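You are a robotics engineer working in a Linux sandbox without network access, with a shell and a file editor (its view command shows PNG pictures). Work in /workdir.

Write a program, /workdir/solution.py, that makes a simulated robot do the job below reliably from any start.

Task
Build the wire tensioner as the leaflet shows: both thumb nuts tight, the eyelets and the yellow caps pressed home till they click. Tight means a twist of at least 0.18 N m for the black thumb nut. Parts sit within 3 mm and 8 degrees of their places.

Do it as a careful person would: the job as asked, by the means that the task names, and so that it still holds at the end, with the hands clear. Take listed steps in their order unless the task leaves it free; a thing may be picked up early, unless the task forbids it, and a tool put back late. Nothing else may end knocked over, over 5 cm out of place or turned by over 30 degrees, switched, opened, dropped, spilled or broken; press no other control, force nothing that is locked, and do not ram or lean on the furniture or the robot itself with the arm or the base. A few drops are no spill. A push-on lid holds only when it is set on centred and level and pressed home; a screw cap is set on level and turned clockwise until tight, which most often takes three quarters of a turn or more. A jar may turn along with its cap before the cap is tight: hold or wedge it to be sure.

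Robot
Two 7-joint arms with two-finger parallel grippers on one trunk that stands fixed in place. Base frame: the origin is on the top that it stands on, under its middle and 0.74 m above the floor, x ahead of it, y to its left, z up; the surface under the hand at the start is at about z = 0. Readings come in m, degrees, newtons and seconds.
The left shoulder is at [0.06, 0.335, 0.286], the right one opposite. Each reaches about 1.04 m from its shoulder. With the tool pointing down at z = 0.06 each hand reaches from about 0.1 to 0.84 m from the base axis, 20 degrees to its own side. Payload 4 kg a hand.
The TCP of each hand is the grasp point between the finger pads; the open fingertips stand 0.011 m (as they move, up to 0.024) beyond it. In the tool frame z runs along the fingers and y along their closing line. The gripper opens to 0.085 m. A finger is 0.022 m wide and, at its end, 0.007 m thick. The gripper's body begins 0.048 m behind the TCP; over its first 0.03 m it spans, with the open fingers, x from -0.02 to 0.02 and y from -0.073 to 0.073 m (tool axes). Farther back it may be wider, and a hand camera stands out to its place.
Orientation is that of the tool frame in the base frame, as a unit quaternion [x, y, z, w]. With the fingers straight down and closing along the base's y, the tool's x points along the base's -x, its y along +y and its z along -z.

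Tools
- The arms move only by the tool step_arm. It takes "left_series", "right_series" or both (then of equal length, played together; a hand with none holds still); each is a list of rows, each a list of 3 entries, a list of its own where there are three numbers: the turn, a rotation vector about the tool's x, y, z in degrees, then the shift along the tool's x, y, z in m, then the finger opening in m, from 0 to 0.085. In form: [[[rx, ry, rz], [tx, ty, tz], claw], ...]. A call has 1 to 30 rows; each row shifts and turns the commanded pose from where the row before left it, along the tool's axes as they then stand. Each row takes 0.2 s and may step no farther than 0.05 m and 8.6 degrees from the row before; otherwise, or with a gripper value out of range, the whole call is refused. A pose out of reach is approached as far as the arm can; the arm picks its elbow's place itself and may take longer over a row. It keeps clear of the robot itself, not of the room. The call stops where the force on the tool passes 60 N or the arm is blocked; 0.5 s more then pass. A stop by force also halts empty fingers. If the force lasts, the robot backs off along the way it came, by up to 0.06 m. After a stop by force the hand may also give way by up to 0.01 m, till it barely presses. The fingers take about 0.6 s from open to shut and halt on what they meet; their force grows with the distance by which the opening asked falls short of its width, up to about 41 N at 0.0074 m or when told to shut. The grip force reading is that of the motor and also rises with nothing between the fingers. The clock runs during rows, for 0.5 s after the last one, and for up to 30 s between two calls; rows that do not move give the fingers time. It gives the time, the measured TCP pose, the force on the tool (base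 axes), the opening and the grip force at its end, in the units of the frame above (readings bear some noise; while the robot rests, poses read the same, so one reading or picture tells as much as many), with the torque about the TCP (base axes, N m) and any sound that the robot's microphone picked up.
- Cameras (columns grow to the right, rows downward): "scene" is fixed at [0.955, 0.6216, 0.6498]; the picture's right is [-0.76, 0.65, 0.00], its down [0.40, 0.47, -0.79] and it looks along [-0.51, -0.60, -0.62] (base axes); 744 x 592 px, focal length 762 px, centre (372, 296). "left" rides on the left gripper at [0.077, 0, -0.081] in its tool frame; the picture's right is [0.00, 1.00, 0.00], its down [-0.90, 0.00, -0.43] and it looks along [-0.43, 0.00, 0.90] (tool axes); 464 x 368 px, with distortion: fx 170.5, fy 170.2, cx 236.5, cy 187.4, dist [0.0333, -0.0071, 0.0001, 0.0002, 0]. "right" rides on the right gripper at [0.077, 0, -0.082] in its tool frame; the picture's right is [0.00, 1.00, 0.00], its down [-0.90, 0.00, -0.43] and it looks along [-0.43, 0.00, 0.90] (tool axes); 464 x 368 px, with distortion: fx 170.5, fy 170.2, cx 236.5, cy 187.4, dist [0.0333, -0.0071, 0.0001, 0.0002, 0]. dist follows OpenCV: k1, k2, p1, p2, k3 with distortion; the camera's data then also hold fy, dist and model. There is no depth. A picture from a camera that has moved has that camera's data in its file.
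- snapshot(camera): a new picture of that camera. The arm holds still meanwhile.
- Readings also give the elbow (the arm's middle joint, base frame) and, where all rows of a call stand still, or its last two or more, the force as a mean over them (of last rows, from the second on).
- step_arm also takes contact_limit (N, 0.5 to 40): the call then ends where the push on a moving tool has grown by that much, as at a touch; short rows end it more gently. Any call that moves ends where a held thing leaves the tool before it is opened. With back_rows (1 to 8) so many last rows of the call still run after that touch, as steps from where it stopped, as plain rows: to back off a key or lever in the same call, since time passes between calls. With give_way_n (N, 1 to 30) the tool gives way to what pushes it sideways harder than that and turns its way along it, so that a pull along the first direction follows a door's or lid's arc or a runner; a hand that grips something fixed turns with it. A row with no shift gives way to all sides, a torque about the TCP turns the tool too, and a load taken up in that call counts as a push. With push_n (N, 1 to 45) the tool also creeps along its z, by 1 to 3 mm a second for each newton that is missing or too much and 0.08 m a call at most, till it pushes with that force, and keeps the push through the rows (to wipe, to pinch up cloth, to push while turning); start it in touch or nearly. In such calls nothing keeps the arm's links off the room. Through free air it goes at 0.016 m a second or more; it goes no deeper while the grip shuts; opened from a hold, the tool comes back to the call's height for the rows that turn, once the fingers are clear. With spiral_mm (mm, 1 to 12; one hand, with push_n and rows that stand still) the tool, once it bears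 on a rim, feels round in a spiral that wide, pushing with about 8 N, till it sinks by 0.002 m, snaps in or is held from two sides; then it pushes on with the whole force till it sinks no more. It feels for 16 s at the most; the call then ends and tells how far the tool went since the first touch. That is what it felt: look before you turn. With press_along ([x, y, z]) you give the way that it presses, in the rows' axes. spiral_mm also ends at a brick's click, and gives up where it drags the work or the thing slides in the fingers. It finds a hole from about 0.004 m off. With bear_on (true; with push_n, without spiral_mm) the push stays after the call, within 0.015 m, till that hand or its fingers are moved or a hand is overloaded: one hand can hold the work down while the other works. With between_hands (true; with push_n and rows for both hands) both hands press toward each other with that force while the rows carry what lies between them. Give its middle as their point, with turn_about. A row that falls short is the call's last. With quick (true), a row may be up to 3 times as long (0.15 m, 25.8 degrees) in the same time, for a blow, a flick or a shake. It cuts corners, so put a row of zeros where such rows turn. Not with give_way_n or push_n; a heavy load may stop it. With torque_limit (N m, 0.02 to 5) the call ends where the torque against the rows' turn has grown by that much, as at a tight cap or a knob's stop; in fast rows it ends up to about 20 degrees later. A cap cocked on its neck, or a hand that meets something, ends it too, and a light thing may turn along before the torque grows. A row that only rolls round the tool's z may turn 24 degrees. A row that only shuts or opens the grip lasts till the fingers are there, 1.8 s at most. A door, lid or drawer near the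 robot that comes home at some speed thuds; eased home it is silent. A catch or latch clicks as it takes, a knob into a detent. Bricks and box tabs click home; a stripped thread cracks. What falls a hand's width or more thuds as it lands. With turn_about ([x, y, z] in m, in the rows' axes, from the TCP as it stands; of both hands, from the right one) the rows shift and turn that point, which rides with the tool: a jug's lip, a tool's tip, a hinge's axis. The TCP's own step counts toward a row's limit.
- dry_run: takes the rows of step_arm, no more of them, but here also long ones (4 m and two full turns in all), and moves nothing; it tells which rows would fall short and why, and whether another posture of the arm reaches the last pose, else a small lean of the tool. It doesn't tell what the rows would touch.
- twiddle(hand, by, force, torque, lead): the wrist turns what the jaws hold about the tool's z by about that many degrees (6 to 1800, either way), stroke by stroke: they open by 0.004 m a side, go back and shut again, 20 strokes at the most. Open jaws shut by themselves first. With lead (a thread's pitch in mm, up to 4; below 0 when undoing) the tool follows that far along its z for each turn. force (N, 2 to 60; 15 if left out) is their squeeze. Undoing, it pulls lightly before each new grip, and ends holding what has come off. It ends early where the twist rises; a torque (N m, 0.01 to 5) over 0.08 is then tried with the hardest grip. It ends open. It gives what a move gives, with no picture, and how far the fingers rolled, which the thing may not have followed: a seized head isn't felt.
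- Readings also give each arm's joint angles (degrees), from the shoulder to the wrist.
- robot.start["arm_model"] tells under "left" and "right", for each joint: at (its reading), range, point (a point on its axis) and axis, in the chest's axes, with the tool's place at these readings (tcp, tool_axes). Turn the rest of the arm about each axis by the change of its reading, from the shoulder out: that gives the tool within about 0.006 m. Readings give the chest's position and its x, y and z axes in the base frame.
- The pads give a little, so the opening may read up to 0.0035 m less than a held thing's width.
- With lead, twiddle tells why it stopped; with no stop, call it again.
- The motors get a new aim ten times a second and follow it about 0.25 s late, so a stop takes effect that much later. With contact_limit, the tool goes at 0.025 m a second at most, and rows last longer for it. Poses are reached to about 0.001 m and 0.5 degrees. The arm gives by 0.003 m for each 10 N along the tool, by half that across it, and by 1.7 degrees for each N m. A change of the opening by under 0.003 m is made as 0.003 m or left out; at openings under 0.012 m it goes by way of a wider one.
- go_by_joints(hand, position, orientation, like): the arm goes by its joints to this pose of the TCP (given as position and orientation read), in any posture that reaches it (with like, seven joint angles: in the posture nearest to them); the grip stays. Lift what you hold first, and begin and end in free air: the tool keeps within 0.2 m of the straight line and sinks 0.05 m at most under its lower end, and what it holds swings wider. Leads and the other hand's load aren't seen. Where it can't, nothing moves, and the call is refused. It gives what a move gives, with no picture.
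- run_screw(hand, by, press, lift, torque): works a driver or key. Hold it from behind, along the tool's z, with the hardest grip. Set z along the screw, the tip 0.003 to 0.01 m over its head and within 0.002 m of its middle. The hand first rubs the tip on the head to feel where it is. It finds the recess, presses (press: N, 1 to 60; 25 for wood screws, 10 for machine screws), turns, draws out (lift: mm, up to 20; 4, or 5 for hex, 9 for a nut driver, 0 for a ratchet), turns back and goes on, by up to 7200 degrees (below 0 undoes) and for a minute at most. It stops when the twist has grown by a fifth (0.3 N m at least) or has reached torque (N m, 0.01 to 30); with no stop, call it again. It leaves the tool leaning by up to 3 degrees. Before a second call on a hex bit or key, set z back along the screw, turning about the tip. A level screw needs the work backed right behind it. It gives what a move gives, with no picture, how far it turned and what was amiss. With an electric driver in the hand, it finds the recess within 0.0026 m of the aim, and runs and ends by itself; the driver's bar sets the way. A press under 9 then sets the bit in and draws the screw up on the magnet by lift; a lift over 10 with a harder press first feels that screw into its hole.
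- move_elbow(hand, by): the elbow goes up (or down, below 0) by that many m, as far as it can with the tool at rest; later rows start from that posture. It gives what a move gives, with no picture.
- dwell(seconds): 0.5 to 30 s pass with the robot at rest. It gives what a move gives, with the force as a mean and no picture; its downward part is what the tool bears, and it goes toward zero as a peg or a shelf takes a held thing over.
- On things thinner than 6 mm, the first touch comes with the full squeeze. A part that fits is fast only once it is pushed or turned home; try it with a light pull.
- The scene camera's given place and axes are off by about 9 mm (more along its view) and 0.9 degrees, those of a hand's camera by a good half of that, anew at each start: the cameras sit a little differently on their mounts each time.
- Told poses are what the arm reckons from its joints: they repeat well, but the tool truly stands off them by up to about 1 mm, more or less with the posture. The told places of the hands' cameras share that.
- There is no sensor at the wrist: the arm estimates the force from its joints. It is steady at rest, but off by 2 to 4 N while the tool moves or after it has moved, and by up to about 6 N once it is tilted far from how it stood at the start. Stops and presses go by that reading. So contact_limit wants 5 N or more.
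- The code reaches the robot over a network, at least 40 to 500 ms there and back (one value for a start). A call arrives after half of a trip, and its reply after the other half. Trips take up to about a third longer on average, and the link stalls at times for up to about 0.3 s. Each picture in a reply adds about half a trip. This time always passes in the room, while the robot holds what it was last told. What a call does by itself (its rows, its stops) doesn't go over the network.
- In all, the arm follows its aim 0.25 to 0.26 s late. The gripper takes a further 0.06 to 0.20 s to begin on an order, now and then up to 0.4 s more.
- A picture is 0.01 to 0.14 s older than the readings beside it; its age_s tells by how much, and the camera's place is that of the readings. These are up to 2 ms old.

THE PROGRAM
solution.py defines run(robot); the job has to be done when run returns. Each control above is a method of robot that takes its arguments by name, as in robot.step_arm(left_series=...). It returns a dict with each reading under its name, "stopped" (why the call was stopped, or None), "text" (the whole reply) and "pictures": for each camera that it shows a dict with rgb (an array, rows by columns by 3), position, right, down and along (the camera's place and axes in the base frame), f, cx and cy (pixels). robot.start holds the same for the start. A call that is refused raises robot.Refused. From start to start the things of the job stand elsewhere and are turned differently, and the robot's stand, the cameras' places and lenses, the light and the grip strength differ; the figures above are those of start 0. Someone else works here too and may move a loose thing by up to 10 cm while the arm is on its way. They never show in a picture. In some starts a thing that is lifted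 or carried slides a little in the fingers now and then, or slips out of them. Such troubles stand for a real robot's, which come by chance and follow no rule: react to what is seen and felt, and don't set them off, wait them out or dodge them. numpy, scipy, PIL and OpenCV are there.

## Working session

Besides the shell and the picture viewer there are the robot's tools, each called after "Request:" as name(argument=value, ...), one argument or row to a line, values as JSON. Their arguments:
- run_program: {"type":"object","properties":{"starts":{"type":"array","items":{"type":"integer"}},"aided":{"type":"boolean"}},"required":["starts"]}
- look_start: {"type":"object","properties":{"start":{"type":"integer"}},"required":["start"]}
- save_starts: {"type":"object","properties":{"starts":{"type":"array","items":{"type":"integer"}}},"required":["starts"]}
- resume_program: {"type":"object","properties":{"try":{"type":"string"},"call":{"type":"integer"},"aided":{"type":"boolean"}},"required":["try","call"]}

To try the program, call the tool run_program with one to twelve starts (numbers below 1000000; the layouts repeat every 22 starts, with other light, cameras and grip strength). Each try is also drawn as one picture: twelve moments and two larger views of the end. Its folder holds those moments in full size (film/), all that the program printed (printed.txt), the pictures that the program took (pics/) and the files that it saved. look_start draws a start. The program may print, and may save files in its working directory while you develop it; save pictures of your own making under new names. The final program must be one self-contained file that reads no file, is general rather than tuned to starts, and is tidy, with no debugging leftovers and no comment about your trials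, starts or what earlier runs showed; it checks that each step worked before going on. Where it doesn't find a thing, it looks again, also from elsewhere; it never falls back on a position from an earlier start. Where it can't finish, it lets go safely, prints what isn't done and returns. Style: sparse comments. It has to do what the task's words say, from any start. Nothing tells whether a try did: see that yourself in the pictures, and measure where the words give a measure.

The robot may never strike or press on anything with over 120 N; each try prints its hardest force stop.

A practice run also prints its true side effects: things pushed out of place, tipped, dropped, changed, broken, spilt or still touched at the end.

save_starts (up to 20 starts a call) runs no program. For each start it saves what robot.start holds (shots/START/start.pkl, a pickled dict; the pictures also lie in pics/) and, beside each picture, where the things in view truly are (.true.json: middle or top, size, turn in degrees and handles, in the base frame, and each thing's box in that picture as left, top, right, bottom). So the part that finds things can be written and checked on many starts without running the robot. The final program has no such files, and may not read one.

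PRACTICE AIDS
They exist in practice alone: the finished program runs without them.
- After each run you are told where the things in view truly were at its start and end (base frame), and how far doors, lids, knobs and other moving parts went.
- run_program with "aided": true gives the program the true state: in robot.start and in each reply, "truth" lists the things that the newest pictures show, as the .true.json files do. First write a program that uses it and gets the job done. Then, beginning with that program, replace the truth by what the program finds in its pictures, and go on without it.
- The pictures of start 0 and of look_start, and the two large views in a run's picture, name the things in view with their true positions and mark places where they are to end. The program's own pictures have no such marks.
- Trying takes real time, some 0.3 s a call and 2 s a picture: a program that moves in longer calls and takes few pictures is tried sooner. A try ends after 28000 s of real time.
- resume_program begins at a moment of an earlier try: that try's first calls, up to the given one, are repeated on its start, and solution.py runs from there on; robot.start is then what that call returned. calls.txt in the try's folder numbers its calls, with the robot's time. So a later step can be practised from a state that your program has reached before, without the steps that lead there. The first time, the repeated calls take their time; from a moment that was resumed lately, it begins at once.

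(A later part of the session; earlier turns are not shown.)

View /workdir/v/a.png

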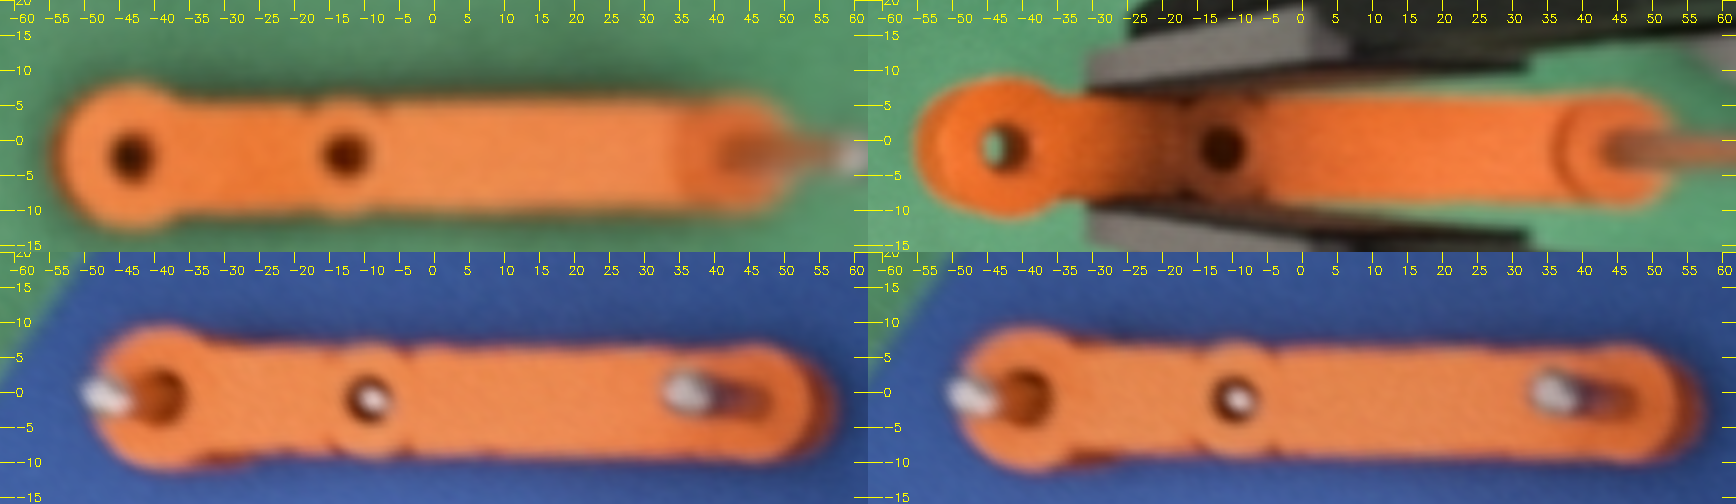

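```bash
cd /workdir; ls; cat src/a_geometry.py
```

```text
am.py
ba.py
cal11.pkl
cs.py
e1.py
e2.py
e3.py
e4.py
e4h.py
e5.py
e6.py
e7.py
e8.py
ld.py
mont.py
ns.py
pics
put.py
rect.py
runs
shots
solution.py
src
start0
t_leaf.py
t_sight.py
t_tone.py
tr.py
v
vis0.py
vt.py
xl.py
"""Builds the wire tensioner: finds the plate and the parts with the cameras and fits them in the leaflet's order."""
from dataclasses import dataclass, field

import cv2
import numpy as np
from numpy.linalg import inv, norm
from scipy.spatial.transform import Rotation

MM = 1e-3
cv2.setNumThreads(1)


class Retry(Exception):
    """An attempt went wrong in a way that a fresh one may mend."""


class Unfinished(Exception):
    """The job cannot go on."""


# ---------------------------------------------------------------- frames and solids

def frame(x=0., y=0., z=0., yaw=0., pitch=0., roll=0.):
    x, y, z, yaw, pitch, roll = np.broadcast_arrays(x, y, z, yaw, pitch, roll)
    angles = np.stack([yaw, pitch, roll], -1).reshape(-1, 3)
    T = np.tile(np.eye(4), x.shape + (1, 1))
    T[..., :3, :3] = Rotation.from_euler('ZYX', angles, degrees=True).as_matrix().reshape(x.shape + (3, 3))
    T[..., :3, 3] = np.stack([x, y, z], -1)
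    return T


def tool_frame(x, y, z, heading, tilt):
    """Fingers down, camera toward `heading`; a positive `tilt` swings the fingers that way."""
    return frame(x, y, z, heading, -np.asarray(tilt), 180.)


def nudge(twist):
    T = np.eye(4)
    T[:3, :3], T[:3, 3] = cv2.Rodrigues(np.asarray(twist[3:], float))[0], twist[:3]
    return T


def raised(T, dz):
    T = T.copy()
    T[..., 2, 3] += dz
    return T


def carry(T, points):
    return points @ np.swapaxes(T[..., :3, :3], -1, -2) + T[..., None, :3, 3]


def turn(A, B):
    """Rotation vector from A to B in A's axes, in degrees."""
    return Rotation.from_matrix(np.swapaxes(A[..., :3, :3], -1, -2) @ B[..., :3, :3]).as_rotvec(degrees=True)


def gap(A, B):
    return norm(A[..., :3, 3] - B[..., :3, 3], axis=-1)


def yaw_of(T):
    return np.degrees(np.arctan2(T[..., 1, 0], T[..., 0, 0]))


def grid(*axes):
    return [a.ravel() for a in np.meshgrid(*axes)]


def block(x, y, length, width, bottom, top):
    """Prisms are (x, y, half length, half width, corner radius, bottom, top); given in mm."""
    return np.array([x, y, length / 2, width / 2, 0, bottom, top]) * MM


def cylinder(x, y, radius, bottom, top):
    return np.array([x, y, 0, 0, radius, bottom, top]) * MM


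def distance(prism, points):
    x, y, half_length, half_width, radius, bottom, top = prism.astype(points.dtype)
    a, b = abs(points[..., 0] - x) - half_length, abs(points[..., 1] - y) - half_width
    side = np.hypot(np.maximum(a, 0), np.maximum(b, 0)) + np.minimum(np.maximum(a, b), 0) - radius
    end = np.maximum(bottom - points[..., 2], points[..., 2] - top)
    return np.hypot(np.maximum(side, 0), np.maximum(end, 0)) + np.minimum(np.maximum(side, end), 0)


def distance_to(solids, points):
    """Distance of each point from the nearest of the solids, each (pose, prism, margin)."""
    flat = points.reshape(-1, 3).astype(np.float32)
    nearest = np.ones(len(flat), np.float32)
    for pose, prism, margin in solids:
        local = carry(inv(pose).astype(np.float32), flat)
        nearest = np.minimum(nearest, distance(prism, local) - np.float32(margin))
    return nearest.reshape(points.shape[:-1])


def rim(prism, tone, count=32):
    """Samples of a prism's top edge: point, outward normal, height of the side, colour step inward."""
    x, y, half_length, half_width, radius, bottom, top = prism
    if radius:
        angle = np.arange(count) * 2 * np.pi / count
        normals = np.c_[np.cos(angle), np.sin(angle)]
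        points = radius * normals
    else:
        points, normals = [], []
        for normal in np.array([(1, 0), (0, 1), (-1, 0), (0, -1)]):
            half = np.array([half_length, half_width])
            along = normal[::-1] * half
            n = max(2, round(count * norm(along) / half.sum() / 2))
            points += [normal * half + along * t for t in np.linspace(-1, 1, n + 2)[1:-1]]
            normals += [normal] * n
    ones = np.ones((len(points), 1))
    return np.c_[np.add(points, (x, y)), top * ones, normals, 0 * ones, (top - bottom) * ones, ones * tone]


def silhouette(prisms, tone, count=32):
    edges = []
    for prism in prisms:
        edge = rim(prism, tone, count)
        beside = edge[:, :3] + (edge[:, 3:6] - (0, 0, 1)) * .3 * MM
        edges.append(edge[np.all([distance(other, beside) > 0 for other in prisms], axis=0)])
    return np.vstack(edges)


# ---------------------------------------------------------------- the parts (mm), each lying on z = 0

ON_GROUND, DARK_HOLE = (1, -.7, -.3), (-.6, -.4, 0)
BLUE_ON_GREEN, WHITE_ON_BLUE, WHITE_ON_RED = (0, -1, 1), (.6, .4, 0), (0, .5, .5)


@dataclass
class Kind:
    colour: str
    count: int
    width: float
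    prisms: list
    outline: np.ndarray
    turns: np.ndarray
    hole: float = 0.

    @property
    def height(self):
        return self.prisms[0][6]

    @property
    def is_round(self):
        return len(self.prisms) == 1


def round_kind(colour, count, diameter, height, hole, mirror_sides=False):
    prism = cylinder(0, 0, diameter / 2, 0, height)
    outline = rim(prism, ON_GROUND)
    if mirror_sides:
        outline[:, 6] = 0
    return Kind(colour, count, diameter, [prism], outline, frame(yaw=np.arange(0, 360, 15)), hole)


EYELET = [block(-4, 0, 32, 22, .5, 12.5), block(16, 0, 8, 11, 4, 9)]
LEVER = [block(1, 0, 85, 15, 0, 8), cylinder(-41.5, 0, 10, 0, 10), cylinder(43.5, 0, 8, 0, 11)]
LEVER_PIN = 43.5
KINDS = {
    'eyelet': Kind('red', 2, 22, EYELET,
                   np.vstack([silhouette(EYELET[:1], ON_GROUND), silhouette(EYELET, ON_GROUND, 10)[-6:],
                              rim(cylinder(-10, 0, 7, 13, 13), WHITE_ON_RED, 16)]),
                   frame(z=np.array([0, 13 * MM]), roll=[0, 180])),
    'disc': round_kind('plain', 2, 36, 8, 7, mirror_sides=True),
    'pad': round_kind('plain', 2, 36, 10, 7),
    'wheel': round_kind('plain', 1, 56, 16, 10.5),
    'nut': round_kind('plain', 2, 26, 16, 7),
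    'lever': Kind('orange', 1, 16, LEVER + [cylinder(LEVER_PIN, 0, 3, 0, 32)],
                  silhouette(LEVER, ON_GROUND, 28), frame()[None]),
    'pulley': round_kind('pink', 2, 32, 12, 7.5),
    'cap': round_kind('yellow', 3, 16, 14, 0),
}
LOOKALIKE = {'disc': 'pad', 'pad': 'disc'}

PLATE_TOP = 12 * MM
POST_A, POST_B, POST_C, PIVOT, STOP_PIN = (-75, -35), (-12, 30), (30, -42), (62, 45), (79.2, 20.4)
PLATE = [block(0, 0, 300, 150, 0, 12), cylinder(*POST_A, 3, 0, 58.5), cylinder(*POST_B, 5, 0, 38.5),
         cylinder(*POST_C, 3, 0, 34), cylinder(*PIVOT, 3, 0, 30), cylinder(*STOP_PIN, 2.5, 0, 20)]
LABELS = [block(-95, 58, 85, 14.3, 12, 12), block(-132, -60, 16.3, 10.6, 12, 12), block(108, 66, 22.6, 10.6, 12, 12)]
PLATE_OUTLINE = np.vstack([rim(PLATE[0], BLUE_ON_GREEN, 120)]
                          + [rim(label, WHITE_ON_BLUE, n) for label, n in zip(LABELS, (36, 12, 12))])

LEAFLET_WIDTH, LEAFLET_DEPTH, LEAFLET_FACE, LEAFLET_SLOPE = 420, 193, 323, 55


@dataclass
class Step:
    """`seat` is the part's final pose on the plate or the lever; it meets its post `entry` above that
    and comes to rest `rest` above it, before it is pressed or screwed home."""
    name: str
    kind: str
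    seat: np.ndarray
    entry: float
    rest: float = 0.
    on_lever: bool = False


def on_post(name, kind, post, bottom, tip, rest=0., on_lever=False):
    return Step(name, kind, frame(post[0] * MM, post[1] * MM, bottom * MM), (tip - bottom) * MM, rest * MM, on_lever)


def in_slot(name, x, y):
    return Step(name, 'eyelet', frame((x - 6.5) * MM, y * MM, 23 * MM, pitch=90), 9 * MM, 4 * MM)


STEPS = [
    in_slot('eyelet in the IN slot', -132, -35),
    in_slot('eyelet in the OUT slot', 132, 50),
    on_post('lower steel disc', 'disc', POST_A, 14, 58.5),
    on_post('lower pad', 'pad', POST_A, 22, 58.5),
    on_post('upper pad', 'pad', POST_A, 32, 58.5),
    on_post('upper steel disc', 'disc', POST_A, 42, 58.5),
    on_post('tension wheel', 'wheel', POST_B, 14, 38.5),
    on_post('thumb nut over the discs', 'nut', POST_A, 50, 58.5, 6),
    on_post('thumb nut over the wheel', 'nut', POST_B, 30, 38.5, 6),
    Step('dancer arm', 'lever', frame(PIVOT[0] * MM, PIVOT[1] * MM, PLATE_TOP, -55) @ frame(41.5 * MM), 18 * MM),
    on_post('pulley on the plate', 'pulley', POST_C, 14, 34),
    on_post('pulley on the dancer arm', 'pulley', (LEVER_PIN, 0), 11, 32, on_lever=True),
    on_post('cap over the plate pulley', 'cap', POST_C, 26, 34, 1.6),
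    on_post('cap on the pivot', 'cap', PIVOT, 22, 30, 1.6),
    on_post('cap on the dancer arm', 'cap', (LEVER_PIN, 0), 23, 32, 1.6, on_lever=True),
]
```

```bash
cd /workdir; cat src/b_vision.py
```

```text
# ---------------------------------------------------------------- vision

class View:
    """One picture with its camera, sorted into table, plate, coloured things and black, grey or white ones.
    `mount` corrects the camera's told place."""

    def __init__(self, picture, mount=None):
        self.image = np.asarray(picture['rgb'], np.float32)
        self.told = np.eye(4)
        self.told[:3, :3] = Rotation.from_matrix(
            np.array([picture['right'], picture['down'], picture['along']]).T).as_matrix()
        self.told[:3, 3] = picture['position']
        self.focal = np.array([picture['f'], picture.get('fy', picture['f'])])
        self.centre = np.array([picture['cx'], picture['cy']])
        self.lens = np.array(picture.get('dist', np.zeros(5)), float)
        self.size = np.array(self.image.shape[1::-1])
        self.remount(np.zeros(6) if mount is None else mount)
        r, g, b = cv2.split(cv2.GaussianBlur(self.image, (0, 0), .6))
        ground = (np.maximum(g, b) - r) / (np.maximum(g, b) + 10) > .2
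        self.green, self.blue = ground & (g > b), ground & (b > 1.2 * g)
        self.warm = ~ground & ((r - g > .12 * r + 8) | (g - b > .35 * g + 15))
        self.plain = ~ground & ~self.warm

    def remount(self, mount):
        self.pose = self.told @ nudge(mount)
        self.eye = self.pose[:3, 3]

    def project(self, points, pose=None):
        local = carry(inv(self.pose if pose is None else pose), points)
        x, y = np.moveaxis(local[..., :2] / np.maximum(local[..., 2:], 1e-6), -1, 0)
        k1, k2, p1, p2 = self.lens[:4]
        r2 = x * x + y * y
        radial = 1 + k1 * r2 + k2 * r2 * r2
        bent = np.stack([x * radial + 2 * p1 * x * y + p2 * (r2 + 2 * x * x),
                         y * radial + p1 * (r2 + 2 * y * y) + 2 * p2 * x * y], -1)
        return np.where(r2[..., None] < 4.5, bent * self.focal + self.centre, -1e4)

    def shows(self, pixels, border=2):
        return ((pixels > border) & (pixels < self.size - 1 - border)).all(-1)

    def on_plane(self, pixels, z):
        matrix = np.array([[self.focal[0], 0, self.centre[0]], [0, self.focal[1], self.centre[1]], [0, 0, 1]])
        flat = cv2.undistortPoints(np.asarray(pixels, float).reshape(-1, 1, 2), matrix, self.lens)[:, 0]
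        rays = np.c_[flat, np.ones(len(flat))] @ self.pose[:3, :3].T
        return self.eye + rays * (z - self.eye[2]) / np.minimum(rays[:, 2:], -1e-3)

    def read(self, image, points):
        """The image's values where the points appear, and whether they do."""
        pixels = self.project(points)
        column, row = np.clip(pixels.round().astype(int), 0, self.size - 1).T
        return image[row, column], self.shows(pixels)

    def edges(self, outline, pose, reach, any_tone=False):
        """For each outline sample in view: its point, the edge found across it, the edge's normal, a weight."""
        normals = outline[:, 3:6] @ pose[:3, :3].T
        facing = ((self.eye - carry(pose, outline[:, :3])) * normals).sum(1) > 0
        local = outline[:, :3] - np.outer(facing * outline[:, 6], (0, 0, 1))
        points = carry(pose, local)
        pixels = self.project(points)
        along = self.project(points + 1e-4 * np.cross(pose[:3, 2], normals)) - pixels
        across = along[:, ::-1] * (1, -1) / (norm(along, axis=1, keepdims=True) + 1e-12)
        across *= np.sign(((self.project(points + 1e-4 * normals) - pixels) * across).sum(1, keepdims=True))
        offsets = np.arange(-reach - 1.5, reach + 1.51, .25)
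        lines = (pixels[:, None] + offsets[:, None] * across[:, None]).astype(np.float32)
        profile = cv2.remap(self.image, lines[..., 0], lines[..., 1], cv2.INTER_CUBIC)
        steps = profile[:, :-8] - profile[:, 8:]
        steps = norm(steps, axis=2) if any_tone else (steps * outline[:, None, 7:]).sum(2)
        peak = steps.argmax(1)
        inner = np.clip(peak, 2, steps.shape[1] - 3)
        before, at, after = (steps[np.arange(len(steps)), inner + k] for k in (-2, 0, 2))
        offset = offsets[4:-4][inner] + .25 * (before - after) / np.minimum(before - 2 * at + after, -1e-6)
        weight = (peak == inner) * (at > 14) * np.where(facing & (outline[:, 6] > 0), .5, 1.)
        seen = self.shows(pixels, reach + 2)
        return local[seen], (pixels + offset[:, None] * across)[seen], across[seen], weight[seen]


def fit(views, outline, pose, reaches, free=(0, 1, 5), calibrate=False, any_tone=False):
    """Slides and turns `pose` in its own plane till the outline lies on the pictures' edges.
    Returns the pose, the share of the outline that was found there and, if asked, the cameras' mount."""
    free = list(free) + (list(range(6, 12)) if calibrate else [])
    state = np.zeros(12)
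    stiffness = np.array([30, 30, 30, 3, 3, 3] * 2)[free]

    def misfit(values):
        placed = pose @ nudge(values[:6])
        if calibrate:
            for view in views:
                view.remount(values[6:])
        return np.concatenate([((view.project(carry(placed, points)) - found) * across).sum(1)
                               for view, (points, found, across, _) in zip(views, edges)])

    for reach in reaches:
        edges = [view.edges(outline, pose @ nudge(state[:6]), reach, any_tone) for view in views]
        weight = np.concatenate([edge[3] for edge in edges])
        errors = misfit(state)
        slopes = np.array([(misfit(state + 1e-5 * np.eye(12)[k]) - errors) / 1e-5 for k in free])
        change = np.zeros(len(free))
        for _ in range(6):
            pull = slopes * weight / (1 + ((errors + change @ slopes) / max(.3, reach / 3 - .3)) ** 2)
            change = -np.linalg.solve(pull @ slopes.T + np.diag(stiffness ** 2), pull @ errors)
        state[free] += change
        errors = misfit(state)
    support = ((weight > 0) & (abs(errors) < .7)).sum() / (len(outline) * len(views))
    return (pose @ nudge(state[:6]), support) + ((state[6:],) if calibrate else ())


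def best_match(views, tests, layers, turns):
    """Tries a flat pose everywhere on the table. `tests` gives two masks of a view; a layer is (height, points,
    evidence), where `evidence` turns the numbers of views that pass each test at a place into a score."""
    cell, pad = 8 * MM, 48
    xs, ys = np.arange(-.4, 1.4, cell), np.arange(-.9, .9, cell)
    x, y = grid(xs, ys)
    counts = {height: np.zeros((2, len(x)), np.float32) for height, _, _ in layers}
    for view in views:
        masks = np.dstack(tests(view))
        for height in counts:
            values, seen = view.read(masks, np.c_[x, y, np.full(len(x), height)])
            counts[height] += values.T * seen
    maps = [np.pad(evidence(*counts[height]).astype(np.float32).reshape(len(ys), -1), pad)
            for height, _, evidence in layers]
    best_score, best_pose = -np.inf, None
    for yaw in turns:
        score = 0
        for layer, (_, points, _) in zip(maps, layers):
            for i, j in (points @ frame(yaw=yaw)[:2, :2].T / cell).round().astype(int) + pad:
                score = score + layer[j:j + len(ys), i:i + len(xs)]
        k = score.argmax()
        if score.flat[k] > best_score:
            best_score, best_pose = score.flat[k], frame(x[k], y[k], 0, yaw)
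    return best_pose, best_score / sum(len(points) for _, points, _ in layers)


def patch(xs, ys):
    return np.c_[tuple(grid(xs, ys))] * MM


def find_plate(views):
    """The plate's rough pose, up to half a turn, or None."""
    inside = patch(np.linspace(-138, 138, 10), np.linspace(-63, 63, 5))
    around = np.vstack([patch(np.linspace(-140, 140, 10), [-88, 88]), patch([-163, 163], np.linspace(-65, 65, 5))])
    layers = [(PLATE_TOP, inside, lambda green, blue: np.sign(blue - green)),
              (PLATE_TOP, around, lambda green, blue: np.sign(green - blue))]
    pose, score = best_match(views, lambda view: (view.green, view.blue), layers, np.arange(0, 180, 3))
    return pose if score > .25 else None


def find_leaflet(views):
    """The middle of the stand's front edge, x pointing to its back, or None. No ray through its face
    can have reached the table, and the table shows in front of it and on both sides."""
    def tests(view):
        blue = cv2.blur(view.blue.astype(np.float32), (25, 25))
        light = view.image[..., 2] > 90
        paper = cv2.blur((view.plain & light).astype(np.float32), (25, 25))
        return view.green | view.blue & (paper < .03), light & (paper > .1) & (blue > .02)

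    half, slope = LEAFLET_WIDTH / 2, np.radians(LEAFLET_SLOPE)
    across = np.linspace(12 - half, half - 12, 12)
    layers = [(0., patch([-12, -30], across), lambda free, printed: np.sign(free) - .3)]
    for up in (12, 60, 140, 220):
        back, height = up * np.cos(slope), round(up * np.sin(slope)) * MM
        layers += [(height, patch([back], across), lambda free, printed: np.where(free, -2, np.sign(printed))),
                   (height, patch([back - 8, back + 8], [-half - 14, half + 14]), lambda free, printed: np.sign(free))]
    pose, score = best_match(views, tests, layers, np.arange(0, 360, 4))
    return pose if score > .3 else None


@dataclass(eq=False)
class Thing:
    """A loose part, or with no kind anything else that lies on the table."""
    kind: str
    colour: str
    pose: np.ndarray
    prisms: list
    seen_from: float
    support: float = 0.
    whiteness: list = field(default_factory=list)
    felt: bool = False


def colour_name(pixels):
    chroma = pixels[:, 0] - pixels[:, 1:].min(1)
    r, g, b = pixels[chroma >= np.median(chroma)].mean(0)
    hue = (g - b) / max(r - b, 1)
    return 'yellow' if hue > .62 else 'orange' if hue > .22 else 'red' if g < .55 * r else 'pink'


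def identify(view, colour, contour, ground):
    """The thing that a blob shows, by the outline that fits it best."""
    corners = view.on_plane(contour, ground + 6 * MM)[:, :2]
    (x, y), sides, angle = cv2.minAreaRect((corners / MM).astype(np.float32))
    pose = frame(x * MM, y * MM, ground, angle)
    away = gap(pose, view.pose)
    if away > .75 or view.eye[2] < .4 * away:
        return None
    blur = 3 * away / view.focal[0] / MM
    slant = norm(pose[:2, 3] - view.eye[:2]) / view.eye[2]
    best = Thing(None, colour, pose, [block(0, 0, *sides, 0, 20 if max(sides) > 70 else 12)], away)
    for name, kind in KINDS.items():
        length = {'eyelet': 32, 'lever': 103}.get(name, kind.width)
        spread = blur + slant * kind.height / MM
        if (kind.colour != colour or name == 'pad' or not .7 * length - blur < max(sides) < 1.25 * length + spread
                or not .7 * kind.width - blur < min(sides) < 1.3 * kind.width + spread):
            continue
        for yaw in [0] if kind.is_round else range(0, 360, 30 if name == 'eyelet' else 90):
            start = pose @ frame(yaw=yaw) @ frame(4 * MM if name == 'eyelet' else 0)
            placed, support = fit([view], kind.outline, start, (4, 3, 2, 1.5), (0, 1) if kind.is_round else (0, 1, 5))
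            if support > max(best.support, .5 if colour == 'plain' else .15) and gap(placed, start) < 12 * MM:
                best = Thing(name, colour, placed, kind.prisms, away, support)
    if best.kind is None and not (min(sides) > 10 + blur and max(sides) < 190):
        return None
    return best


def sight(view, ground_at):
    """All things that stand out whole against the table or the plate."""
    table = np.median(view.image[view.green][:, 1]) if view.green.any() else 140.
    near_warm = cv2.dilate(view.warm.astype(np.uint8), np.ones((3, 3), np.uint8)) > 0
    things = []
    for family, mask in (('warm', view.warm), ('plain', view.plain & ~near_warm)):
        contours, tree = cv2.findContours(mask.astype(np.uint8), cv2.RETR_CCOMP, cv2.CHAIN_APPROX_NONE)
        for contour, links in zip(contours, tree[0] if contours else ()):
            if links[3] >= 0 or not 8 <= len(contour) < 900 or not view.shows(contour).all():
                continue
            blob = cv2.drawContours(np.zeros(mask.shape, np.uint8), [contour], 0, 1, -1)
            ring = cv2.dilate(blob, np.ones((11, 11), np.uint8)) > cv2.dilate(blob, np.ones((5, 5), np.uint8))
            ground = ground_at(view.on_plane(contour.mean(0), PLATE_TOP)[0])
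            around = view.green | view.blue if ground else view.green
            if around[ring].mean() < .4:
                continue
            pixels = view.image[(blob > 0) & mask]
            thing = identify(view, colour_name(pixels) if family == 'warm' else family, contour, ground)
            if thing:
                thing.whiteness = [np.percentile(pixels[:, 0], 70) / min(255, 1.7 * table)]
                things.append(thing)
    return things
```

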